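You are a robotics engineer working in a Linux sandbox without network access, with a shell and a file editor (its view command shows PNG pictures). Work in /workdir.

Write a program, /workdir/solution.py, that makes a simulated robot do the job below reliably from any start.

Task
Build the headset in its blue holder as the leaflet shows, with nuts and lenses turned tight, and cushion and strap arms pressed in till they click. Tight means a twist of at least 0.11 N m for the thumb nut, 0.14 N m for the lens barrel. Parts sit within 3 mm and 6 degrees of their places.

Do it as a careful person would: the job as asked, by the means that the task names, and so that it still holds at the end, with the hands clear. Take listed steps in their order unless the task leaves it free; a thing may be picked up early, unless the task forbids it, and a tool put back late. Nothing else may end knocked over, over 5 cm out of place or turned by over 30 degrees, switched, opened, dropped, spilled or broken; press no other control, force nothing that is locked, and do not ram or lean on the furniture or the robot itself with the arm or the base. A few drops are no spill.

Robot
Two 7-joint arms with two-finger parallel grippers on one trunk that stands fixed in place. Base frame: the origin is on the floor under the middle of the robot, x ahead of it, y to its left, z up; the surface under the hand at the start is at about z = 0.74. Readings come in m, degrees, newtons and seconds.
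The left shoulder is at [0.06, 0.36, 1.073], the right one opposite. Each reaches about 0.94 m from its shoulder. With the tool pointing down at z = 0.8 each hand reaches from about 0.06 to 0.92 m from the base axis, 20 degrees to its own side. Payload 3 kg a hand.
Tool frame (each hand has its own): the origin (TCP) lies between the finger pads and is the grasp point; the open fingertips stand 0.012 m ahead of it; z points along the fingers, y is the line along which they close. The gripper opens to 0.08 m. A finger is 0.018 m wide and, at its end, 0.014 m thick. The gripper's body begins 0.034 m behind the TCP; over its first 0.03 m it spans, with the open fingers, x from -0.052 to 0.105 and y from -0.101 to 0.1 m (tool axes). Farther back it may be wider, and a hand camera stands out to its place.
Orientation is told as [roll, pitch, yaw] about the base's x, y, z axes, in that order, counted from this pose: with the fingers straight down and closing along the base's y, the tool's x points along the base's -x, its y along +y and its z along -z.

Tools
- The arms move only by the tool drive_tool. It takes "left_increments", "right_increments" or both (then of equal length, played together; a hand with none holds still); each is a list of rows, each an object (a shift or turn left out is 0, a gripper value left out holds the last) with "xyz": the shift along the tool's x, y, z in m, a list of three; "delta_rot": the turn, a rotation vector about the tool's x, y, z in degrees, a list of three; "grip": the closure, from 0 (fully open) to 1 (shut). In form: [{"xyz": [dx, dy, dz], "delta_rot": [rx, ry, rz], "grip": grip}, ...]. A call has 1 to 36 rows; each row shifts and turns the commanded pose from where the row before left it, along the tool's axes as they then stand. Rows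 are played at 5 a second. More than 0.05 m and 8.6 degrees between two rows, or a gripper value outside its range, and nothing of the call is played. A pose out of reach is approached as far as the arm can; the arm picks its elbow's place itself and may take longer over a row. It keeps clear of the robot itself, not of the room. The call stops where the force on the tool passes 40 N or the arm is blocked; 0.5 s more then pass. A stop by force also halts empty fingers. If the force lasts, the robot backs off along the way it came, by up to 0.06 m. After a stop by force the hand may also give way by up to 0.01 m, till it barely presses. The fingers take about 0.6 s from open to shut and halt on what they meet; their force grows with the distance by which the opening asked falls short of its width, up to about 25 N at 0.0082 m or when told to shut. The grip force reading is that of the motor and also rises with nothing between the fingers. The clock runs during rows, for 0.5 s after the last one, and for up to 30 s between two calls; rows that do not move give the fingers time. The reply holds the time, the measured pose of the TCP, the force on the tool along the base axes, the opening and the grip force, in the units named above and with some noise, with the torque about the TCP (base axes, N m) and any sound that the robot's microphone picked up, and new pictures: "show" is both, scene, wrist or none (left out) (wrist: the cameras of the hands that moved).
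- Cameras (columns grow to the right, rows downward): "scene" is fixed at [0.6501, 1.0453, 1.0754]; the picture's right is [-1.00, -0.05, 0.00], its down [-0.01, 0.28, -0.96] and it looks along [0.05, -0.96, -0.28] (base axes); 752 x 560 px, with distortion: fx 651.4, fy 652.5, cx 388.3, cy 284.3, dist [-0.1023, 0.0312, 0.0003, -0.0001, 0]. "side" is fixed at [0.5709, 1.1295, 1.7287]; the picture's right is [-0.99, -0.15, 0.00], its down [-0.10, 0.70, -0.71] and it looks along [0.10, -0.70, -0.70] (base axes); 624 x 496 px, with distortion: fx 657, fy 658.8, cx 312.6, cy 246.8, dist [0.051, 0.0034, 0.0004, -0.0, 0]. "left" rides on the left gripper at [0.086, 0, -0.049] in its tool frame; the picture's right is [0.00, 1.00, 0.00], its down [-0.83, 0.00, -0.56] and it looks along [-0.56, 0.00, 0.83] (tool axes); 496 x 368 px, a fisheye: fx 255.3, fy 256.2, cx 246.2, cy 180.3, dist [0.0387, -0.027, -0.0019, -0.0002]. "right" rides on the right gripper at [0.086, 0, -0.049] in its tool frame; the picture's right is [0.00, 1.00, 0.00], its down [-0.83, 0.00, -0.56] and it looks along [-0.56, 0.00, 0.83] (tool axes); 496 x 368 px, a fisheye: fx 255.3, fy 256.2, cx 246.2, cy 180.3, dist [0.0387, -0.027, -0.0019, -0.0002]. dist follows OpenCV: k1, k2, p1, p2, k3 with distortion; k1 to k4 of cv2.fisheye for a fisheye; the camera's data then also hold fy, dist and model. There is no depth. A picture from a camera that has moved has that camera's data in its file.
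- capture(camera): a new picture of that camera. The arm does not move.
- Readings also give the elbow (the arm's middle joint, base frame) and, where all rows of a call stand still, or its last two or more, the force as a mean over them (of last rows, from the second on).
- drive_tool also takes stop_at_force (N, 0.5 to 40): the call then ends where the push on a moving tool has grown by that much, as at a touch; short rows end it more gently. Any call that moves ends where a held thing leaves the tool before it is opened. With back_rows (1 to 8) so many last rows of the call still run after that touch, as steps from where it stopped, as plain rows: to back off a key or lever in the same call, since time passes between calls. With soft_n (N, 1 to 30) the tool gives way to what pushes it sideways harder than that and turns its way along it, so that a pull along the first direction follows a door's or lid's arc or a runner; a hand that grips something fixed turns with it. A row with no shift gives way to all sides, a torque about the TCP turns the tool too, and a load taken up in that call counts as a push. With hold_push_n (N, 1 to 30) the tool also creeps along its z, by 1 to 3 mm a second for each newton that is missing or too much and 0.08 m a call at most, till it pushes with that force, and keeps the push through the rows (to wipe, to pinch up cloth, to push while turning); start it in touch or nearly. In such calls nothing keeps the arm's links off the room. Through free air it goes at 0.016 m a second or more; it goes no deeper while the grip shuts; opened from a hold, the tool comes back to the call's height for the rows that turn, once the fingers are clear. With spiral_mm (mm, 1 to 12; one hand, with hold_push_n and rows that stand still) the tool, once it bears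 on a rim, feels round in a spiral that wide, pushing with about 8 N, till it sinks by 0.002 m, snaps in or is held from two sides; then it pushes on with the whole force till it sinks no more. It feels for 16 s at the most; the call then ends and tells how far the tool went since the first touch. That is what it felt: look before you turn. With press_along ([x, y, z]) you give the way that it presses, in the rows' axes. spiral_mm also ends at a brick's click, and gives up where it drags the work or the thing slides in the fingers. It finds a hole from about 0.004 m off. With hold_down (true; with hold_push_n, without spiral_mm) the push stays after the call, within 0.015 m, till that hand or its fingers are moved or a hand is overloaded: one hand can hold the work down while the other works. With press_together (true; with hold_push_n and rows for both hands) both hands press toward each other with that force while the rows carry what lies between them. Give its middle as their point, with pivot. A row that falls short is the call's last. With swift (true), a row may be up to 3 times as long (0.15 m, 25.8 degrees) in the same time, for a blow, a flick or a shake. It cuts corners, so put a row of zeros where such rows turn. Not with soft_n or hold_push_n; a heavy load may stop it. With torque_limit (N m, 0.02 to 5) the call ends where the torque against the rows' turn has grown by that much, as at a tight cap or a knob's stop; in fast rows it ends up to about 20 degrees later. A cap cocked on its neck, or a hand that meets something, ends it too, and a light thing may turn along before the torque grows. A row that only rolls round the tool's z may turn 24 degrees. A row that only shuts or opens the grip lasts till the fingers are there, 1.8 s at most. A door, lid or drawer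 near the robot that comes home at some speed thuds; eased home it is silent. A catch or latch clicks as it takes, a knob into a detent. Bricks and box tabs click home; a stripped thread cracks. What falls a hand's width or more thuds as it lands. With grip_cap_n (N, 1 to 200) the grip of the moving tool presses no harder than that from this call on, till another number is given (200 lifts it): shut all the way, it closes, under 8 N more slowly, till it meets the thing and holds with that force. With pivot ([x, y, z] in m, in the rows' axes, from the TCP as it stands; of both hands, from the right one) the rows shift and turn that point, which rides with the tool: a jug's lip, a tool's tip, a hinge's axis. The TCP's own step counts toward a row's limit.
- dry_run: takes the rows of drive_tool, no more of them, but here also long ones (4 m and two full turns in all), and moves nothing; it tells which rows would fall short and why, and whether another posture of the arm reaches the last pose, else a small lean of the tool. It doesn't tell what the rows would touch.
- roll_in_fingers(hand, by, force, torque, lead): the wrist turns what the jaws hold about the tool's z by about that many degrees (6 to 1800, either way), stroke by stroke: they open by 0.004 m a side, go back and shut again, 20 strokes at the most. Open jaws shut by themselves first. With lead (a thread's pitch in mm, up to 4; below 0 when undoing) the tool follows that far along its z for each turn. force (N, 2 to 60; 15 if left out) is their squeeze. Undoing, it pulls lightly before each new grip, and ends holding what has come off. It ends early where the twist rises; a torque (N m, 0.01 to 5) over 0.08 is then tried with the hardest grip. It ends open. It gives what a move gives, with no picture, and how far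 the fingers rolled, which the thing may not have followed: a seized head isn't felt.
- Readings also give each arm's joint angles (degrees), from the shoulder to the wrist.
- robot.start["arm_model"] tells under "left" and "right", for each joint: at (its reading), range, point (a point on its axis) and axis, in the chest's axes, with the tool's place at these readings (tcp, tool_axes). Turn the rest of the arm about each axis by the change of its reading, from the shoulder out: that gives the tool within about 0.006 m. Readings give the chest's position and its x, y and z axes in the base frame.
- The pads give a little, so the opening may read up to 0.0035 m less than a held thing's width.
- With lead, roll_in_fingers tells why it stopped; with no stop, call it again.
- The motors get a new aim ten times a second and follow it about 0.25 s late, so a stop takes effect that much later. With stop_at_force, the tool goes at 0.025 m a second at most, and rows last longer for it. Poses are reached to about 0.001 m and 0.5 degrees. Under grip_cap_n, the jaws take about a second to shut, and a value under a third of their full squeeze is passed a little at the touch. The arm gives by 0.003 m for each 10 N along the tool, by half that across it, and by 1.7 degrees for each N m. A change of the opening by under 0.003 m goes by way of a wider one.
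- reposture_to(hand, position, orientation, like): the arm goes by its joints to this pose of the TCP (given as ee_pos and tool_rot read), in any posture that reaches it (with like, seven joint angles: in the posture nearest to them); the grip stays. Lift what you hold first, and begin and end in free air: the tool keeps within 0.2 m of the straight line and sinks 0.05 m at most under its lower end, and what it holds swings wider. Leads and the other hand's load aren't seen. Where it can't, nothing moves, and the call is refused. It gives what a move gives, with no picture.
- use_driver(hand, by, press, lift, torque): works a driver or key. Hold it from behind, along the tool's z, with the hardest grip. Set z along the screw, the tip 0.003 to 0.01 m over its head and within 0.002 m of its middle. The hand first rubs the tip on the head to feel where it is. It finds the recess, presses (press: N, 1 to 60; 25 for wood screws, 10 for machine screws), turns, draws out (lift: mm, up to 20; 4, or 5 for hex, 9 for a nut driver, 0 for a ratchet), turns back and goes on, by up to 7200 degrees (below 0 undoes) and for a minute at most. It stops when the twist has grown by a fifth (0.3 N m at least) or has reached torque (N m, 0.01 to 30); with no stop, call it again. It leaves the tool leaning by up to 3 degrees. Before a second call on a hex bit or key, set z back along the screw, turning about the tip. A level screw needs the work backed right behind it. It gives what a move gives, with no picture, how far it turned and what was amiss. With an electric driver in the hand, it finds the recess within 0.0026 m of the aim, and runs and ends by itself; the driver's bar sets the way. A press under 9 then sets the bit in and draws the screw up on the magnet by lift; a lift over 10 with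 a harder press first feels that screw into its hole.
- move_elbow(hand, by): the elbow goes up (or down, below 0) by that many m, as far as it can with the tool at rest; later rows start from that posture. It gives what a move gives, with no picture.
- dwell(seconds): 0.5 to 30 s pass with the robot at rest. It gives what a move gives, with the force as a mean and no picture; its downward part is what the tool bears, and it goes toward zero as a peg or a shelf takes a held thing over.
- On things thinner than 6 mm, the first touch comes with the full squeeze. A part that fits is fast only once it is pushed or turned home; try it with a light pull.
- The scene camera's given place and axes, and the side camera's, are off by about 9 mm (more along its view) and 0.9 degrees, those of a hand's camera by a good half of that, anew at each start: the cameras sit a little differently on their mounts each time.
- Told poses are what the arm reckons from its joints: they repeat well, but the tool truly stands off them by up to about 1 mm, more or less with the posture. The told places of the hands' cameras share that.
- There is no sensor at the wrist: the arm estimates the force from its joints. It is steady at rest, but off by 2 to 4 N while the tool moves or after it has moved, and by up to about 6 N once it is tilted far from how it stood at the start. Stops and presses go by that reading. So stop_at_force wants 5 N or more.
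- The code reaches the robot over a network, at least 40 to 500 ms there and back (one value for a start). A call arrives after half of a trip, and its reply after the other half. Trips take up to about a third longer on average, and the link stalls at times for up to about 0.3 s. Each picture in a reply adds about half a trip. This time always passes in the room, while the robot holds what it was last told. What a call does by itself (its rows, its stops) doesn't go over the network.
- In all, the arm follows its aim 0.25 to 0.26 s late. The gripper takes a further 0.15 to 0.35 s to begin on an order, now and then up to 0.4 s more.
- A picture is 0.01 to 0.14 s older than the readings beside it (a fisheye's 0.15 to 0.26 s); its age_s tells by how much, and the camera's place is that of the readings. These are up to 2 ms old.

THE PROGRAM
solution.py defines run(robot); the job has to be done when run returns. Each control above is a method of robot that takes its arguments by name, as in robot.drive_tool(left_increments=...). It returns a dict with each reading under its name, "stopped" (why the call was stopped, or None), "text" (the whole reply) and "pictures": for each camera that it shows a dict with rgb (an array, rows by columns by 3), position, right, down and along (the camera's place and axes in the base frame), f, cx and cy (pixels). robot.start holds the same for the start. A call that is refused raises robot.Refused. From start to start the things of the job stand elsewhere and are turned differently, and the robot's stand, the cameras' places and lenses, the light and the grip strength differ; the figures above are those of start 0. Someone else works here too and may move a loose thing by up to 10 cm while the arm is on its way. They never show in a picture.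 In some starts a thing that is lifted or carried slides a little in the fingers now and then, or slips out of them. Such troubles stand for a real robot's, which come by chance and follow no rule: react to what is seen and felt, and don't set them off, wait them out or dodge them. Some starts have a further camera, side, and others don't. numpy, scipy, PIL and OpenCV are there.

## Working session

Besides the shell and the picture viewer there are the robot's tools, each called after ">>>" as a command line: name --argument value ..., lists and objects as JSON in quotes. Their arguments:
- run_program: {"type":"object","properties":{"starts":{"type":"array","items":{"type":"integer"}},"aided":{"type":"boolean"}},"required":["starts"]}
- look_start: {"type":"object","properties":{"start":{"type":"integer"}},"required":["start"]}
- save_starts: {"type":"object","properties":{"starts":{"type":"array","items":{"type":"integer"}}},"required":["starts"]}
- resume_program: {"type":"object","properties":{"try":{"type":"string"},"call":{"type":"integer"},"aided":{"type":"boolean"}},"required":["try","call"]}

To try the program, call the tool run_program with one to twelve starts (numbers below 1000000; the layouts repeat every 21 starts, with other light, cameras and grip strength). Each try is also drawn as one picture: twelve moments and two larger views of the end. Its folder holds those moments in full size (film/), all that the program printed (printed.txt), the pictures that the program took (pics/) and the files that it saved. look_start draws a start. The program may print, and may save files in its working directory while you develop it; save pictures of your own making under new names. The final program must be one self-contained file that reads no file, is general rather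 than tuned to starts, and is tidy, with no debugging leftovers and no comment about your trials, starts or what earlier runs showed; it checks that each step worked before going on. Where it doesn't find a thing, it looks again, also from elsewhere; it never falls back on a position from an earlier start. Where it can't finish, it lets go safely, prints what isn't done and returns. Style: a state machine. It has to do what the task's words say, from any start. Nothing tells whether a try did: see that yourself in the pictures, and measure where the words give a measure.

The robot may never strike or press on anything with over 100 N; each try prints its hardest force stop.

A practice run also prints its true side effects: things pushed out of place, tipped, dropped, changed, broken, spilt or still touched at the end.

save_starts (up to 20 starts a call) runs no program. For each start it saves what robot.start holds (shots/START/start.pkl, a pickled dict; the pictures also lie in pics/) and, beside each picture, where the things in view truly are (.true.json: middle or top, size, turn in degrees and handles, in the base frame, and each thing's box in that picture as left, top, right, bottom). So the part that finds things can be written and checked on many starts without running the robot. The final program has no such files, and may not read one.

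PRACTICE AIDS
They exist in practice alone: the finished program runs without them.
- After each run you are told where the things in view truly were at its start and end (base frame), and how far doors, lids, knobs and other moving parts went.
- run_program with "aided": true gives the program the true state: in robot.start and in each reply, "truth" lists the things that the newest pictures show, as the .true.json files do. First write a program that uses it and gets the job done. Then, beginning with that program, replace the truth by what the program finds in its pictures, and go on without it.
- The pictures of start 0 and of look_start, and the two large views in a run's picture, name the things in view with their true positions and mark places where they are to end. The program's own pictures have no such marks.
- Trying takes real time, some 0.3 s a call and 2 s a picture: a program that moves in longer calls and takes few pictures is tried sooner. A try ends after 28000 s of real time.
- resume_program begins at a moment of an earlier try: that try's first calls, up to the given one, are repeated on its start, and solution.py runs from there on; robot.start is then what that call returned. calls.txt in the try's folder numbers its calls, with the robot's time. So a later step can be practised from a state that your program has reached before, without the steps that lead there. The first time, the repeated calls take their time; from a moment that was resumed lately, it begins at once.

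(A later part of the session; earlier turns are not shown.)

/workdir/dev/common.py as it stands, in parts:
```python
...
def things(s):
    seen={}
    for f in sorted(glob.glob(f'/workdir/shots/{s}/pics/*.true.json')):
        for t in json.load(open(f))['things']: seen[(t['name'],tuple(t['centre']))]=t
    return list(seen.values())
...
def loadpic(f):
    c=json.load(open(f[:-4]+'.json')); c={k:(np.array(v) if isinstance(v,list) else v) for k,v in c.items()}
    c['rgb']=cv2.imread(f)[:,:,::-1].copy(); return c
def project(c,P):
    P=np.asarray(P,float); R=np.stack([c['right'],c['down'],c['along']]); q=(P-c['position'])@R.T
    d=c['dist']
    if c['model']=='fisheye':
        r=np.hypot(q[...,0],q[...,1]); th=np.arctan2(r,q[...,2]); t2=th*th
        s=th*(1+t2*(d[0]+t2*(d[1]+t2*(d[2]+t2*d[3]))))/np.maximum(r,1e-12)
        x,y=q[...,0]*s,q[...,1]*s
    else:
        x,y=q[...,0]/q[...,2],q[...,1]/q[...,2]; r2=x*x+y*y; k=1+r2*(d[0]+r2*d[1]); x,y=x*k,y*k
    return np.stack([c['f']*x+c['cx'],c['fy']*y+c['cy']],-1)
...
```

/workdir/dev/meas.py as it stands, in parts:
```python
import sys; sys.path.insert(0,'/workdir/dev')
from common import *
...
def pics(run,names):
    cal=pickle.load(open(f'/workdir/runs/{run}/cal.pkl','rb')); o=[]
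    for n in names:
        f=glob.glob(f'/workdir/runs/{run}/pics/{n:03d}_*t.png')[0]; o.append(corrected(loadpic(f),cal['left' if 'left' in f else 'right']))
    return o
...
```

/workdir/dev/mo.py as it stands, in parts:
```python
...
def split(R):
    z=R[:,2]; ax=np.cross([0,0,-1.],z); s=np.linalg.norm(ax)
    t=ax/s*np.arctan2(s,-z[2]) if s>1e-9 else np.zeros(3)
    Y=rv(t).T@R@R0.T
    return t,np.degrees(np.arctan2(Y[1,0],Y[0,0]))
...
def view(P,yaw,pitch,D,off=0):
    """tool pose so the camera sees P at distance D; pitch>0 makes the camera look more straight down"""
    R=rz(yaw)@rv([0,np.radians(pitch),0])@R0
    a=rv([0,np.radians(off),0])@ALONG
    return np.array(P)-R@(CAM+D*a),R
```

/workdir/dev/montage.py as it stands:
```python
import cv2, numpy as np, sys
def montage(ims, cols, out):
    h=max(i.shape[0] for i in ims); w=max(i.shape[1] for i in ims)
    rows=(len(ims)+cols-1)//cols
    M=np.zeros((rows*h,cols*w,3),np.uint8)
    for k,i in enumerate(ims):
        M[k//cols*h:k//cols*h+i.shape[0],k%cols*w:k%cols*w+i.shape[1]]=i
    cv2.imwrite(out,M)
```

View /workdir/v/a.png

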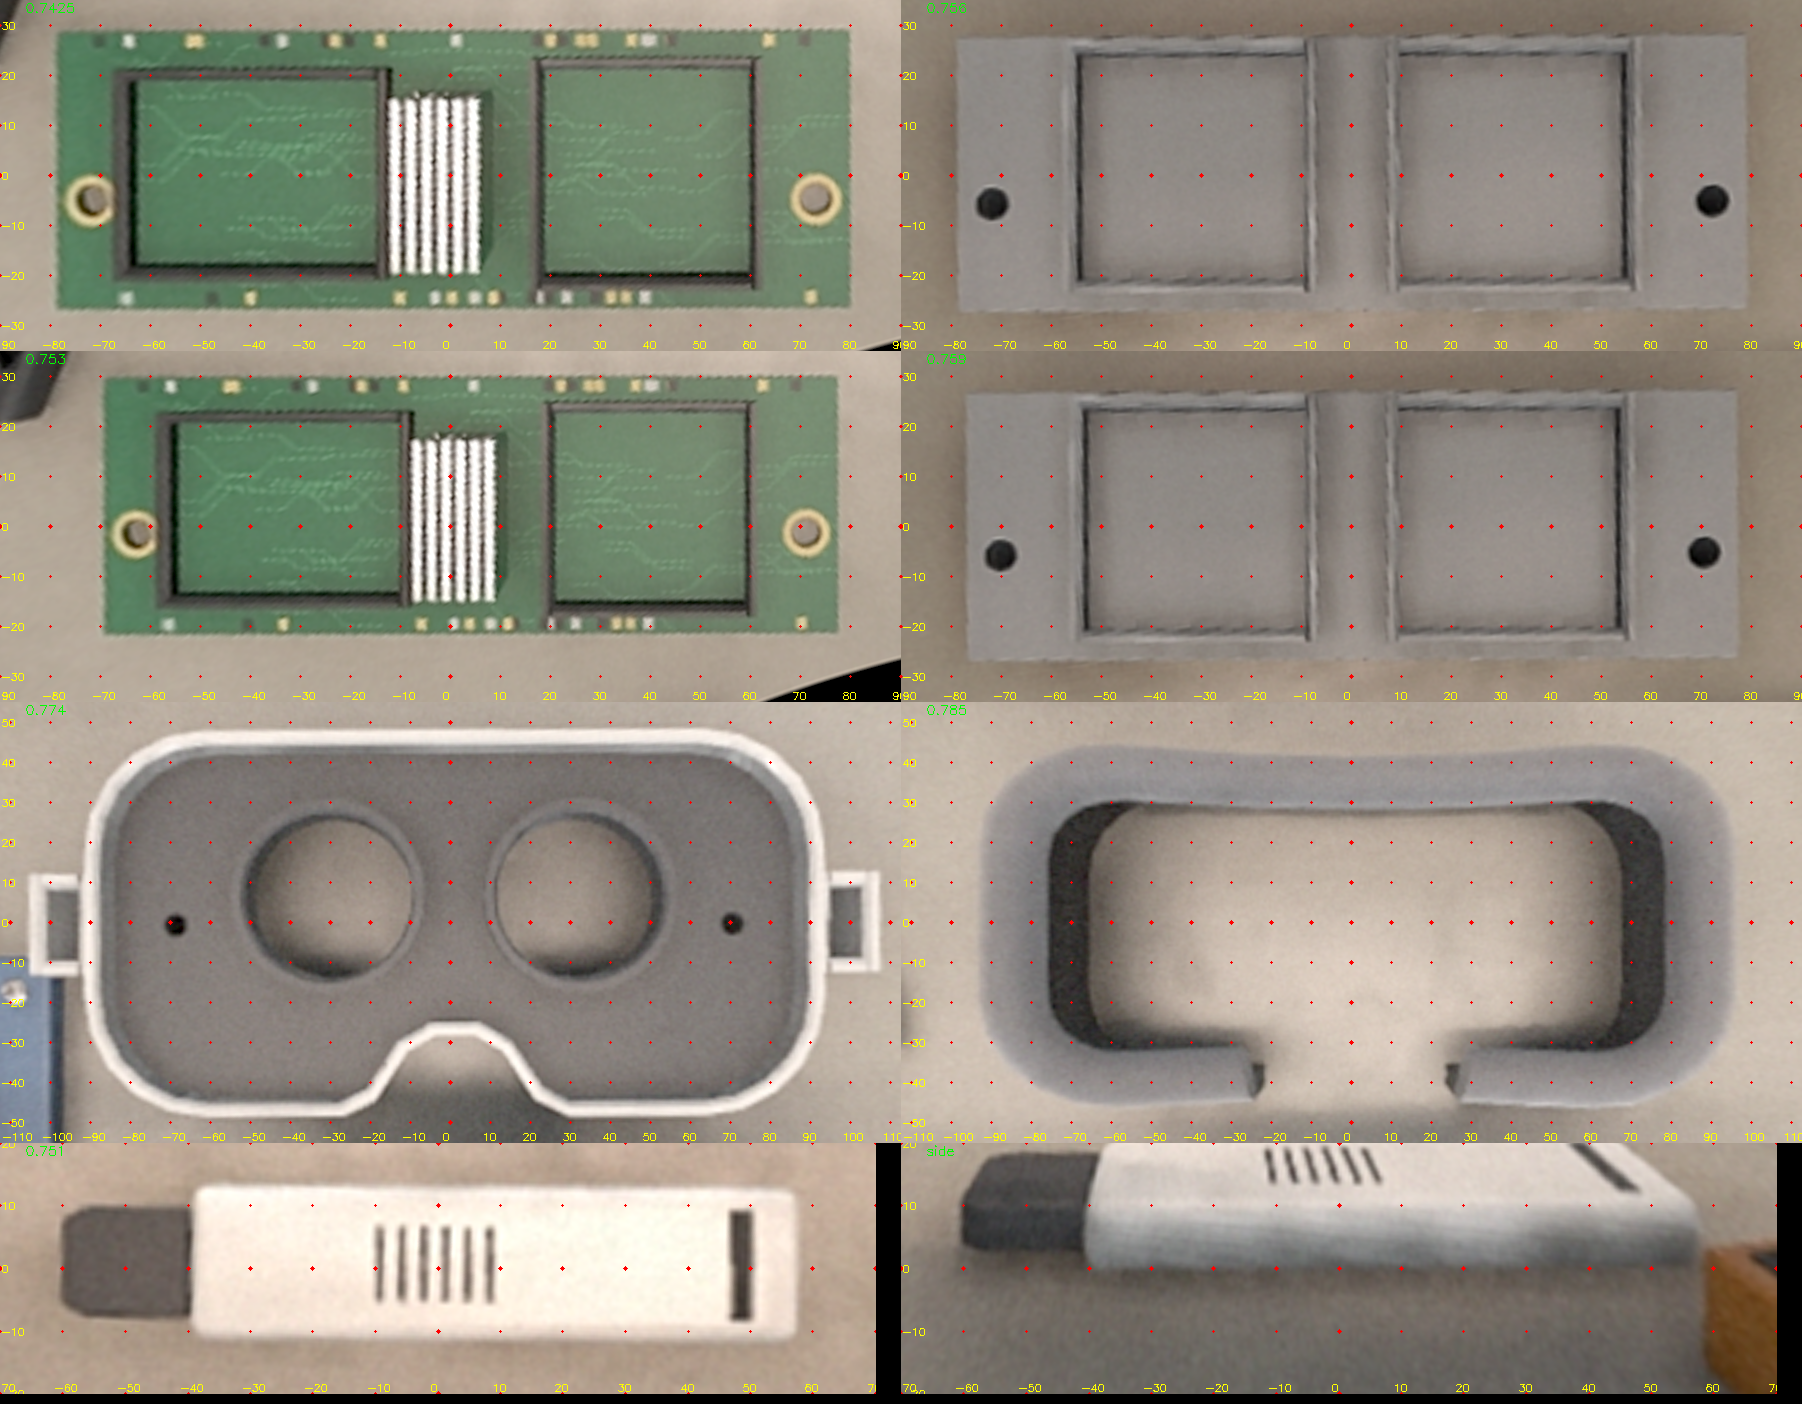

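```bash
mkdir -p /workdir/src; cd /workdir; cat > src/10_geometry.py <<'E'
# ---------------------------------------------------------------- geometry

def placed(x=0.0, y=0.0, z=0.0, yaw=0.0):
    """An upright pose."""
    c, s = math.cos(math.radians(yaw)), math.sin(math.radians(yaw))
    return np.array([[c, -s, 0, x], [s, c, 0, y], [0, 0, 1, z], [0, 0, 0, 1.0]])


def frame(axes, origin):
    pose = np.eye(4)
    pose[:3, :3], pose[:3, 3] = axes, origin
    return pose


def turn(vector):
    """The rotation matrix of a rotation vector in degrees."""
    return cv2.Rodrigues(np.radians(np.asarray(vector, float)))[0]


def turn_of(axes):
    return Rotation.from_matrix(axes[:3, :3]).as_rotvec(degrees=True)


def motion(six):
    """A pose from a shift and a rotation vector."""
    return frame(turn(six[3:]), six[:3])


def six_of(pose):
    return np.r_[pose[:3, 3], turn_of(pose)]


def inverse(pose):
    return frame(pose[:3, :3].T, -pose[:3, :3].T @ pose[:3, 3])


def apply(pose, points):
    return np.asarray(points, float) @ pose[:3, :3].T + pose[:3, 3]


def shifted(pose, shift):
    return frame(pose[:3, :3], pose[:3, 3] + shift)


def raised(pose, height):
    return shifted(pose, [0, 0, height])


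def yaw_of(pose):
    return math.degrees(math.atan2(pose[1, 0] - pose[0, 1], pose[0, 0] + pose[1, 1]))


def tilt_of(pose):
    return math.degrees(math.acos(min(1.0, max(-1.0, pose[2, 2]))))


def wrap(angle, period=360.0):
    return (angle + period / 2) % period - period / 2


def unit(vector):
    return vector / np.maximum(np.linalg.norm(vector, axis=-1, keepdims=True), 1e-9)


def distance(a, b):
    return float(np.linalg.norm(a[:3, 3] - b[:3, 3]))


def rectangle(u, v, length, width):
    return np.array([[1, -1], [1, 1], [-1, 1], [-1, -1]]) * [length / 2, width / 2] + [u, v]


def circle(u, v, radius, sides=24):
    angles = np.arange(sides) * 2 * np.pi / sides
    return np.c_[u + radius * np.cos(angles), v + radius * np.sin(angles)]


def mirrored(half):
    """A closed outline from its right half, given from front to back."""
    half = np.array(half, float)
    return np.r_[half, half[::-1] * [-1, 1]]


def inset(outline, by):
    along = unit(np.roll(outline, -1, 0) - outline)
    inward = np.c_[-along[:, 1], along[:, 0]]
    both = inward + np.roll(inward, 1, 0)
    return outline + by * both / np.sum(both * inward, 1, keepdims=True)
E
cat > src/20_shape.py <<'E'
# ---------------------------------------------------------------- models of things

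class Shape:
    """A rigid thing in its own frame: upright prisms, and the edges a camera sees of them.

    An edge's sign is 1 where the thing's side of it is the brighter, -1 where it is the
    darker and 0 where that depends on the light.
    """

    CELL = 0.5
    BORDER = 30.0

    def __init__(self, spacing):
        self.spacing = spacing
        self.samples, self.prisms, self.swatches = [], [], []
        self.lines = 0

    def line(self, a, b, sign=0, weight=1.0, faces=((0, 0, 0), (0, 0, 0))):
        """A straight edge; with faces, it counts only where just one of the two is in view."""
        a, b = np.array(a, float), np.array(b, float)
        length = np.linalg.norm(b - a)
        margin = 1.0 if length > 9 else 0.0
        count = max(1, round((length - 2 * margin) / self.spacing))
        for s in margin + (np.arange(count) + 0.5) / count * (length - 2 * margin):
            self.samples.append([*(a + (b - a) * s / length), *((b - a) / length), sign, weight,
                                 *faces[0], *faces[1], self.lines])
        self.lines += 1

    def mark(self, outline, z, sign=0, weight=1.0):
        """A level outline, with the thing on the left of its way."""
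        for a, b in zip(outline, np.roll(outline, -1, 0)):
            self.line([*a, z], [*b, z], sign, weight)

    def prism(self, outline, low, high, holes=(), sign=0, weight=1.0, sides=0.5, foot=0.3):
        """A solid with its top edges, its upright edges and its foot, each with a weight."""
        self.prisms.append((low, high, outline, holes))
        if weight:
            for ring in [outline] + [hole[::-1] for hole in holes]:
                self.mark(ring, high, sign, weight)
        if foot:
            self.mark(outline, low, 0, foot)
        if sides:
            along = unit(np.roll(outline, -1, 0) - outline)
            outward = np.c_[along[:, 1], -along[:, 0], np.zeros(len(along))]
            for corner, before, after in zip(outline, np.roll(outward, 1, 0), outward):
                self.line([*corner, low], [*corner, high], 0, sides, (before, after))

    def bulk(self, outline, low, high, holes=()):
        """A solid that hides and obstructs, but whose edges are of no use."""
        self.prisms.append((low, high, outline, holes))

    def swatch(self, colour, points, z):
        """Places where the thing shows a known colour."""
        self.swatches.append((colour, np.c_[np.array(points, float), np.full(len(points), z)]))

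    def finish(self):
        table = np.array(self.samples)
        self.points, self.tangents = table[:, :3], table[:, 3:6]
        self.signs, self.weights = table[:, 6], table[:, 7]
        self.faces = table[:, 8:14].reshape(-1, 2, 3)
        self.ids = table[:, 14].astype(int)
        corners = np.concatenate([outline for _, _, outline, _ in self.prisms])
        self.height = max(high for _, high, _, _ in self.prisms)
        self.radius = float(np.linalg.norm(corners, axis=1).max())
        self.origin = corners.min(0) - self.BORDER
        size = np.ceil((corners.max(0) + self.BORDER - self.origin) / self.CELL).astype(int)
        layers = {}
        for low, high, outline, holes in self.prisms:
            mask = np.zeros(4 * size[::-1], np.uint8)
            for ring, value in [(outline, 255)] + [(hole, 0) for hole in holes]:
                cells = np.round((ring - self.origin) / self.CELL * 4 - 0.5).astype(np.int32)
                cv2.fillPoly(mask, [cells], value)
            mask = cv2.resize(mask, tuple(size), interpolation=cv2.INTER_AREA) > 160
            layers[low, high] = layers.get((low, high), False) | mask
        self.layers = []
        for (low, high), mask in layers.items():
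            outside, inside = ndimage.distance_transform_edt(~mask), ndimage.distance_transform_edt(mask)
            field = np.where(mask, 0.5 - inside, outside - 0.5) * self.CELL
            self.layers.append((low, high, field.astype(np.float32).T))
        return self

    def clearance(self, points):
        """How far points in the thing's frame are from it; negative inside, BORDER at most."""
        size = self.layers[0][2].shape
        cells = np.floor((points[..., :2] - self.origin) / self.CELL).astype(int)
        i, j = np.clip(cells[..., 0], 0, size[0] - 1), np.clip(cells[..., 1], 0, size[1] - 1)
        least = np.full(points.shape[:-1], self.BORDER)
        for low, high, field in self.layers:
            across = field[i, j]
            over = np.maximum(points[..., 2] - high, low - points[..., 2])
            gap = np.hypot(np.maximum(across, 0), np.maximum(over, 0))
            least = np.minimum(least, gap + np.minimum(np.maximum(across, over), 0))
        return least

    def hides(self, points, eye):
        """Which points, in the thing's frame, it hides from the eye."""
        way = unit(eye - points)
        hidden = np.zeros(len(points), bool)
        nearest = np.clip(-np.sum(points * way, 1), 0, None)
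        near = np.linalg.norm(points + way * nearest[:, None], axis=1) < self.radius + self.height
        index = np.flatnonzero(near)
        reach = np.linalg.norm(eye - points[index], axis=1)
        gone = np.full(len(index), 1.0)
        for _ in range(40):
            if not len(index):
                break
            gap = self.clearance(points[index] + way[index] * gone[:, None])
            hidden[index[gap < -0.3]] = True
            gone = gone + np.maximum(gap, 1.0)
            going = (gap >= -0.3) & (gone < reach)
            index, gone, reach = index[going], gone[going], reach[going]
        return hidden


def grid(u, v, length, width, columns, rows):
    us = np.linspace(-length / 2, length / 2, columns) if columns > 1 else [0]
    vs = np.linspace(-width / 2, width / 2, rows) if rows > 1 else [0]
    return [(u + a, v + b) for a in us for b in vs]


def around(outline, count):
    """Points spread evenly along a closed outline."""
    ring = np.r_[outline, outline[:1]]
    run = np.r_[0, np.cumsum(np.linalg.norm(np.diff(ring, axis=0), axis=1))]
    at = (np.arange(count) + 0.5) / count * run[-1]
    return np.c_[np.interp(at, run, ring[:, 0]), np.interp(at, run, ring[:, 1])]
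E
cat > src/30_models.py <<'E'
# The headset's frame: x runs along it, y from the nose to the brow, z up from the bench.
STUD = 73.0
EYE = (32.0, 6.0)
POCKET = (47.0, -33.5)
SOCKET = 100.0
VISOR = mirrored([(5.5, -28), (13, -32.5), (21, -45), (28, -48), (62, -48), (73.5, -45.7), (83.2, -39.2),
                  (89.7, -29.5), (92, -18), (92, 18), (89.7, 29.5), (83.2, 39.2), (73.5, 45.7), (62, 48)])


def holder_shape():
    shape = Shape(4.0)
    plate = rectangle(0, 0, 232, 132)
    shape.prism(plate, 0, 6, sides=0, foot=0, weight=0.6)
    shape.prism(VISOR, 6, 21, holes=[inset(VISOR, 3)], weight=0, sides=0, foot=0)
    shape.mark(VISOR, 21, 1)
    shape.mark(inset(VISOR, 3)[::-1], 21, 1, 0.6)
    shape.bulk(VISOR, 6, 11)
    for side in (-1, 1):
        for u, v in (48, -53.5), (48, 53.5), (97.5, 0):
            shape.prism(circle(side * u, v, 5.5, 12), 6, 20, sign=-1, sides=0.5, foot=0)
        shape.bulk(rectangle(side * STUD, 6, 10, 42), 11, 14)
        shape.prism(circle(side * STUD, 0, 2.3, 12), 14, 59, weight=0, sides=0.3, foot=0)
        shape.mark(circle(side * POCKET[0], POCKET[1], 4.6, 12), 11, -1, 2.0)
        shape.bulk(rectangle(side * POCKET[0], POCKET[1], 22, 22), 11, 15,
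                   [rectangle(side * POCKET[0], POCKET[1], 18, 18)])
    shape.swatch('blue', around(inset(plate, 4), 28), 6)
    shape.swatch('blue', [(0, -40), (0, -46), (0, -52), (-8, -46), (8, -46)], 6)
    shape.swatch('white', grid(0, 10, 110, 30, 5, 2), 11)
    return shape.finish()


def camera_shape():
    shape = Shape(1.5)
    shape.prism(rectangle(0, 0, 16, 16), 0, 16, sides=1.0, foot=0.6)
    shape.mark(rectangle(0, 0, 9, 9), 16, -1)
    shape.swatch('orange', around(rectangle(0, 0, 12.5, 12.5), 8), 16)
    shape.swatch('bench', circle(0, 0, 22, 6), 0)
    return shape.finish()


def board_shape():
    shape = Shape(3.0)
    shape.prism(rectangle(0, 0, 160, 56), 0, 2, sides=0, foot=0)
    shape.prism(rectangle(0, 0, 16, 32), 2, 13, weight=0.3, sides=0, foot=0)
    for u, length, width in (-38, 49.5, 37.5), (40, 41.5, 41.5):
        shape.prism(rectangle(u, 0, length + 4, width + 4), 2, 5, [rectangle(u, 0, length, width)],
                    sign=-1, weight=0.4, sides=0, foot=0)
    for side in (-1, 1):
        shape.mark(circle(side * STUD, -6, 5.2, 12), 2, 1, 2.0)
    shape.swatch('green', grid(-38, 0, 36, 22, 4, 3) + grid(40, 0, 26, 26, 3, 3) + grid(0, 15, 146, 0, 2, 1), 2)
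    shape.swatch('bench', around(rectangle(0, 0, 176, 72), 12), 0)
    return shape.finish()


def battery_shape():
    shape = Shape(2.5)
    shape.prism(rectangle(0, 0, 48, 36), 0, 10)
    for side in (-1, 1):
        shape.line((side * 18, -17, 10), (side * 18, 17, 10))
        shape.swatch('yellow', grid(side * 21, 0, 0, 26, 1, 4), 10)
    shape.swatch('white', grid(0, 0, 28, 28, 2, 3), 10)
    return shape.finish()


def fan_shape():
    shape = Shape(2.5)
    shape.prism(rectangle(0, 0, 40, 40), 0, 10, sign=-1, foot=1.0, sides=1.0)
    shape.mark(circle(0, 0, 7, 12), 10, 1, 0.7)
    shape.swatch('dark', grid(0, 0, 32, 32, 4, 4), 10)
    shape.swatch('bench', around(rectangle(0, 0, 60, 60), 12), 0)
    return shape.finish()


def carrier_shape():
    shape = Shape(3.0)
    shape.prism(rectangle(0, 0, 160, 56), 12, 15, sides=0, foot=0)
    for side in (-1, 1):
        shape.bulk(rectangle(side * STUD, 0, 14, 44), 0, 12)
        shape.prism(rectangle(side * EYE[0], 0, 49.5, 49.5), 15, 19, [rectangle(side * EYE[0], 0, 45.5, 45.5)],
                    sign=1, weight=0.5, sides=0, foot=0)
        shape.mark(circle(side * STUD, -6, 3, 12), 15, -1, 2.0)
        shape.swatch('grey', grid(side * EYE[0], 0, 30, 30, 3, 3) + grid(side * 69, 12, 10, 18, 2, 2), 15)
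    shape.swatch('bench', around(rectangle(0, 0, 190, 86), 12), 0)
    return shape.finish()


def screen_shape():
    shape = Shape(2.5)
    shape.prism(rectangle(0, 0, 44, 44), 0, 9, weight=0.4)
    shape.mark(rectangle(0, 0, 40.5, 40.5), 9, -1)
    shape.swatch('navy', grid(0, 0, 32, 32, 4, 4), 9)
    shape.swatch('bench', around(rectangle(0, 0, 64, 64), 8), 0)
    return shape.finish()


def housing_shape():
    shape = Shape(3.5)
    eyes = [circle(side * EYE[0], EYE[1], 20) for side in (-1, 1)]
    shape.prism(VISOR, 0, 34, [inset(VISOR, 3)], sign=1, sides=0.3, foot=0.3)
    shape.bulk(VISOR, 22, 27, eyes)
    for side, eye in zip((-1, 1), eyes):
        shape.prism(circle(side * EYE[0], EYE[1], 23), 27, 32, [eye], weight=0.3, sides=0, foot=0)
        shape.mark(circle(side * STUD, 0, 2.8, 8), 27, -1, 2.0)
        shape.prism(rectangle(side * 99.5, 0, 15, 26), 12, 32, [rectangle(side * SOCKET, 0, 7.5, 19)],
                    sign=1, sides=0, foot=0)
        shape.swatch('dark', [(side * u, v) for u, v in ((0, 36), (20, 37), (45, 36), (66, 28), (74, 14), (74, -16),
                                                         (62, -32), (40, -32), (4, -16))], 30)
    shape.swatch('white', around(inset(VISOR, 1.5), 20), 34)
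    return shape.finish()


def nut_shape():
    shape = Shape(1.5)
    shape.prism(circle(0, 0, 7.8), 6, 17, sides=1.0, foot=0.3)
    shape.prism(circle(0, 0, 6), 0, 6, weight=0, sides=0.3, foot=0.3)
    shape.mark(circle(0, 0, 2.5, 12), 17, -1, 2.0)
    shape.swatch('yellow', circle(0, 0, 5, 8), 17)
    shape.swatch('bench', circle(0, 0, 21, 6), 0)
    return shape.finish()


def lens_shape():
    shape = Shape(2.5)
    shape.prism(circle(0, 0, 24.7, 48), 8, 21.5, sign=-1, sides=1.0, foot=1.0)
    shape.bulk(circle(0, 0, 19.5), 0, 8)
    shape.mark(circle(0, 0, 19, 36), 20, 1)
    shape.swatch('teal', np.r_[circle(0, 0, 13, 8), circle(0, 0, 6, 4)], 20)
    shape.swatch('dark', circle(0, 0, 22, 8), 21)
    shape.swatch('bench', circle(0, 0, 40, 6), 0)
    return shape.finish()


def cushion_shape():
    shape = Shape(3.5)
    outer = np.array([(25, -48), (62, -48), (73.5, -45.7), (83.2, -39.2), (89.7, -29.5), (92, -18), (92, 18),
                      (89.7, 29.5), (83.2, 39.2), (73.5, 45.7), (62, 48)])
    ring = mirrored(outer)
    wall = np.r_[ring, inset(ring, 14)[::-1]]
    shape.bulk(wall, 0, 40)
    shape.mark(wall, 35)
    shape.swatch('dark', around(inset(ring, 7), 40)[:36], 25)
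    shape.swatch('bench', grid(0, 0, 80, 0, 5, 1) + grid(0, -41, 20, 0, 3, 1), 0)
    return shape.finish()


def strap_shape():
    shape = Shape(2.5)
    shape.prism(rectangle(10.5, 0, 98, 24.5), 0, 11, sign=1)
    shape.prism(np.array([(-38.5, 9), (-56.5, 9), (-59.5, 6.5), (-59.5, -6.5), (-56.5, -9), (-38.5, -9)]),
                2.5, 8.5, sign=-1, foot=0.7)
    shape.mark(rectangle(49.5, 0, 3.5, 18), 11, -1)
    shape.swatch('white', grid(-25, 0, 18, 14, 3, 2) + grid(28, 0, 26, 14, 3, 2), 11)
    shape.swatch('dark', grid(-49, 0, 12, 10, 2, 2), 8.5)
    shape.swatch('bench', grid(0, 0, 90, 46, 4, 2), 0)
    return shape.finish()
E
cat > src/40_vision.py <<'E'
# ---------------------------------------------------------------- seeing

def gripper_boxes(width):
    """The gripper as boxes in the tool's frame, each a low and a high corner; fingers first."""
    boxes = []
    for side in (-1, 1):
        for half, inner, outer, back, tip in ((9, 0, 14.5, -4, 12), (9.5, 8, 19, -12, -4),
                                              (10, 12, 24, -20, -12), (10.5, 0, 27.5, -34, -20)):
            ys = sorted([side * (width / 2 + inner), side * (width / 2 + outer)])
            boxes.append(((-half, ys[0], back), (half, ys[1], tip)))
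    boxes += [((-23, -102, -110), (23, 102, -34)), ((-53, -18, -84), (-23, 18, -43)),
              ((74, -17, -84), (113, 17, -47))]
    return np.array(boxes, float)


class View:
    """A picture of a hand's camera, with where it was taken from and what hides things in it."""

    def __init__(self, picture, tool, mount, width):
        self.picture, self.tool, self.width = picture, tool, width
        self.rgb = np.ascontiguousarray(picture['rgb'])
        self.smooth = cv2.GaussianBlur(self.rgb.astype(np.float32), (0, 0), 0.6)
        self.focal = np.array([picture['f'], picture.get('fy', picture['f'])])
        self.centre = np.array([picture['cx'], picture['cy']])
        self.remount(mount)

    def remount(self, mount):
        self.mount = mount
        self.camera = self.tool @ mount
        self.eye = self.camera[:3, 3]

    def project(self, points):
        q = (points - self.eye) @ self.camera[:3, :3]
        r = np.maximum(np.hypot(q[..., 0], q[..., 1]), 1e-9)
        angle = np.minimum(np.arctan2(r, q[..., 2]), 1.35)
        k, square = self.picture['dist'], angle * angle
        bent = angle * (1 + square * (k[0] + square * (k[1] + square * (k[2] + square * k[3]))))
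        return q[..., :2] * (bent / r)[..., None] * self.focal + self.centre

    def sample(self, image, pixels):
        pixels = pixels.astype(np.float32)
        return cv2.remap(image, pixels[..., 0], pixels[..., 1], cv2.INTER_LINEAR, borderMode=cv2.BORDER_REPLICATE)

    def shows(self, points, things=()):
        """Which points are in the picture and hidden neither by the gripper nor by the things."""
        pixels = self.project(points)
        seen = np.all((pixels > 5) & (pixels < np.array(self.rgb.shape[1::-1]) - 6), -1)
        seen &= np.linalg.norm((pixels - self.centre) / self.focal, axis=-1) < 1.0
        eye = self.mount[:3, 3]
        way = apply(inverse(self.tool), points) - eye
        way = np.where(np.abs(way) < 1e-6, 1e-6, way)
        for low, high in gripper_boxes(self.width)[:9]:
            a, b = (low - 1.2 - eye) / way, (high + 1.2 - eye) / way
            enter, leave = np.minimum(a, b).max(-1), np.maximum(a, b).min(-1)
            seen &= ~((enter < leave) & (enter < 1) & (leave > 0))
        for shape, pose in things:
            back = inverse(pose)
            seen[seen] = ~shape.hides(apply(back, points[seen]), apply(back, self.eye))
        return seen

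    def edges(self, things, others=()):
        """The edge samples of the things that are in view: points, tangents, signs, weights."""
        found = []
        for shape, pose in things:
            to_eye = apply(inverse(pose), self.eye) - shape.points
            facing = np.einsum('nkj,nj->nk', shape.faces, to_eye)
            keep = facing[:, 0] * facing[:, 1] <= 0
            keep &= np.abs(np.sum(unit(to_eye) * shape.tangents, 1)) < 0.96
            points = apply(pose, shape.points)
            keep[keep] = self.shows(points[keep], list(things) + list(others))
            found.append(np.c_[points, shape.tangents @ pose[:3, :3].T, shape.signs, shape.weights, shape.ids][keep])
        return np.concatenate(found)

    def profiles(self, edges, reach):
        """The picture's contrast across each edge sample, at every half pixel out to the reach."""
        pixels = self.project(edges[:, :3])
        along = unit(self.project(edges[:, :3] + 0.5 * edges[:, 3:6]) - pixels)
        across = np.c_[along[:, 1], -along[:, 0]]
        steps = np.arange(-reach - 0.5, reach + 0.6, 0.5)
        line = pixels[:, None] + steps[None, :, None] * across[:, None]
        colour = sum(self.sample(self.smooth, line + k * along[:, None]) for k in (-1.2, 0, 1.2)) / 3
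        slope = colour[:, 2:] - colour[:, :-2]
        bright = slope.mean(-1)
        hue = np.linalg.norm(slope - bright[..., None], axis=-1)
        sign = edges[:, 6:7]
        contrast = np.where(sign == 0, np.hypot(bright, hue), np.maximum(sign * bright, 0))
        strength = contrast / (contrast + 1.0 + 0.025 * colour[:, 1:-1].mean(-1))
        return across, contrast, strength

    def shifts(self, points, across, about):
        """How far each edge sample moves across itself, in pixels, for each motion of a frame."""
        pixels = self.project(points)
        gradient = np.stack([np.sum((self.project(points + 0.1 * axis) - pixels) * across, 1) / 0.1
                             for axis in about[:3, :3].T], 1)
        return np.c_[gradient, np.radians(np.cross(apply(inverse(about), points), gradient))]


def nearest_peaks(contrast, strength):
    """For each profile, the offset in pixels of its best peak near the middle, and its strength."""
    offsets = (np.arange(contrast.shape[1]) - contrast.shape[1] // 2) * 0.5
    peak = (contrast[:, 1:-1] >= contrast[:, :-2]) & (contrast[:, 1:-1] > contrast[:, 2:])
    merit = peak * strength[:, 1:-1] * np.exp(-0.5 * (offsets[1:-1] / 1.6) ** 2)
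    best, rows = merit.argmax(1) + 1, np.arange(len(contrast))
    before, at, after = (contrast[rows, best + k] for k in (-1, 0, 1))
    fine = 0.25 * (before - after) / np.minimum(before - 2 * at + after, -1e-6)
    return offsets[best] + np.clip(fine, -0.25, 0.25), strength[rows, best] * (merit.max(1) > 0)


GUESSES = special.ndtri(qmc.Halton(6, seed=0).random(2000).clip(0.01, 0.99)) * 1.2
Fit = collections.namedtuple('Fit', 'change support count information')


def align(view, things, about, sigma, others=(), search=True):
    """The common motion of the things that best lays their edges on those in the picture.

    sigma is the expected shift along and turn about each axis of the frame 'about'. The result's
    change is that motion in the base frame, its support the share of edges that were found.
    """
    sigma = np.array(sigma, float)
    edges = view.edges(things, others)
    if len(edges) < 8:
        return Fit(np.eye(4), 0.0, 0, np.zeros((6, 6)))

    def moved(six):
        change = about @ motion(six) @ inverse(about)
        return change, np.c_[apply(change, edges[:, :3]), edges[:, 3:6] @ change[:3, :3].T, edges[:, 6:]]

    six = np.zeros(6)
    for scale in (1.0, 0.45, 0.18) if search else ():
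        now = moved(six)[1][::max(1, len(edges) // 200)]
        across, _, strength = view.profiles(now, 20)
        rates = view.shifts(now[:, :3], across, about)
        step = scale * math.sqrt(np.mean(np.sum((rates * sigma) ** 2, 1)))
        strength = ndimage.gaussian_filter1d(strength ** 2, max(0.5, 0.5 * step), axis=1)
        tries = np.r_[np.zeros((1, 6)), GUESSES * sigma * scale]
        cells = np.clip(np.rint(2 * tries @ rates.T).astype(int) + 40, 0, 80)
        merit = strength[np.arange(len(now)), cells] @ now[:, 7] / now[:, 7].sum()
        six = six + tries[np.argmax(merit - 0.002 * np.sum(((six + tries) / sigma) ** 2, 1))]
    if search:
        change = moved(six)[0]
        edges = view.edges([(shape, change @ pose) for shape, pose in things], others)
        if len(edges) < 8:
            return Fit(np.eye(4), 0.0, 0, np.zeros((6, 6)))
        edges = moved(six_of(inverse(motion(six))))[1]
    for tolerance in 1.5, 1.0, 0.7, 0.5, 0.5:
        change, now = moved(six)
        across, contrast, strength = view.profiles(now, 4)
        offsets, strength = nearest_peaks(contrast, strength)
        rates = np.c_[view.shifts(now[:, :3], across, about), now[:, 6]]
        bloom, extra = 0.0, np.zeros(7)
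        for _ in range(3):
            weights = now[:, 7] * strength ** 2 / (1 + ((offsets - rates @ extra) / tolerance) ** 2) ** 2
            weights = weights * 3.0 / (1 + len(now) / 150)
            information = rates.T @ (rates * weights[:, None])
            prior = 1 / np.r_[sigma, 0.3] ** 2
            extra = np.linalg.solve(information + np.diag(prior),
                                    rates.T @ (weights * offsets) - prior * np.r_[six, bloom])
        six = six + extra[:6]
    found = strength * np.exp(-0.5 * ((offsets - rates @ extra) / 0.7) ** 2)
    support = float(np.average(found, weights=now[:, 7]))
    information = information[:6, :6] - np.outer(information[:6, 6], information[6, :6]) / (information[6, 6] + prior[6])
    return Fit(moved(six)[0], support, len(now), information)
E
cat > src/00_head.py <<'E'
import collections
import itertools
import math

import cv2
import numpy as np
from scipy import ndimage, optimize, special
from scipy.spatial.transform import Rotation
from scipy.stats import qmc

E
cat > dev/build.sh <<'E'
#!/bin/bash
cd /workdir; python3 - <<'P'
import glob
parts=[open(f).read().strip('\n') for f in sorted(glob.glob('src/*.py'))]
open('/workdir/dev/sol.py','w').write('\n\n\n'.join(parts)+'\n')
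P
E
chmod +x dev/build.sh; dev/build.sh
cat > dev/dv.py <<'E'
import sys; sys.path.insert(0,'/workdir/dev')
import common, pickle, glob, json
from montage import montage
from sol import *
np.set_printoptions(suppress=True,linewidth=200,precision=2)
NOM=frame(np.stack([[0,1,0],unit(np.array([-.8267,0,-.5626])),unit(np.array([-.5626,0,.8267]))],1),[86,0,-49])
def told(c):
    u,_,vt=np.linalg.svd(np.stack([c['right'],c['down'],c['along']],1)); return frame(u@vt,np.array(c['position'])*1e3)
def mkview(c,mount=None,width=80): return View(c,told(c)@inverse(NOM),NOM if mount is None else mount,width)
def views(run,ns):
    cal=pickle.load(open(f'/workdir/runs/{run}/cal.pkl','rb')); o=[]
    for n in ns:
        f=glob.glob(f'/workdir/runs/{run}/pics/{n:03d}_*t.png')[0]; x=cal['left' if 'left' in f else 'right']
        o.append(mkview(common.loadpic(f),NOM@motion(np.r_[x[:3]*1e3,np.degrees(x[3:])]))); o[-1].name=f[-13:-4]
    return o
def overlay(v,things,others=(),sc=3,crop=True,gamma=.8,size=None):
    e=v.edges(things,others); px=v.project(e[:,:3]) if len(e) else np.zeros((0,2))
    im=cv2.resize((255*(v.rgb[:,:,::-1]/255.)**gamma).astype(np.uint8),None,fx=sc,fy=sc,interpolation=cv2.INTER_CUBIC)
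    if len(e):
        a,c,s=v.profiles(e,4); o,s=nearest_peaks(c,s)
        for p,oo,ss in zip(px,o,s):
            q=np.round(((p+.5)*sc-.5)*4).astype(int); cv2.circle(im,tuple(q.tolist()),4,(0,255,0) if abs(oo)<.8 and ss>.4 else (0,0,255),-1,cv2.LINE_AA,2)
        if crop:
            lo=np.maximum((px.min(0)-14)*sc,0).astype(int); hi=((px.max(0)+14)*sc).astype(int); im=im[lo[1]:hi[1],lo[0]:hi[0]]
    if size:
        k=min(size[0]/im.shape[1],size[1]/im.shape[0]); im=cv2.resize(im,None,fx=k,fy=k,interpolation=cv2.INTER_AREA)
    return im
SH={n:globals()[n+'_shape']() for n in 'holder camera board battery fan carrier screen housing nut lens cushion strap'.split()}
E
cat > dev/t2.py <<'E'
from dv import *
import time
V=views('005_start0',[2,4,5,7,8,10,11,13])+views('006_start0',[39,41,42])
T=placed(760.5,100,740,-90); ims=[]
for v in V:
    t=time.time(); f=align(v,[(SH['holder'],T)],T,[3,3,1,.3,.3,1.5]); P=f.change@T
    print(v.name,six_of(inverse(T)@P),round(f.support,2),f.count,round(time.time()-t,2))
    ims.append(overlay(v,[(SH['holder'],P)]))
montage([ims[i] for i in (0,4)],2,'/workdir/v/a.png')
E
cd dev; python3 t2.py
```

```text
/002_left [ 0.53 -0.45  0.33 -0.03 -0.01 -0.07] 0.54 553 0.05
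/004_left [ 0.83 -0.49  0.65  0.05  0.01 -0.03] 0.56 529 0.05
/005_left [ 0.32 -0.22  0.46  0.02 -0.05 -0.08] 0.51 486 0.04
/007_left [ 0.66 -0.22  0.45  0.02 -0.01 -0.02] 0.51 554 0.05
/008_left [ 0.46 -0.17  0.57  0.04 -0.04 -0.03] 0.55 561 0.05
/010_left [ 0.42 -0.2   0.58  0.03 -0.06 -0.06] 0.6 562 0.05
/011_left [ 0.09 -0.26  0.39  0.02 -0.06 -0.1 ] 0.58 444 0.04
/013_left [ 0.33 -0.62  0.4   0.04 -0.04 -0.26] 0.56 550 0.04
/039_left [ 0.13 -0.46  0.37 -0.06  0.   -0.18] 0.54 508 0.04
/041_left [ 0.35 -0.36  0.44  0.01 -0.07 -0.15] 0.55 540 0.05
/042_left [ 0.23 -0.43  0.68 -0.01 -0.02 -0.17] 0.53 537 0.04
```

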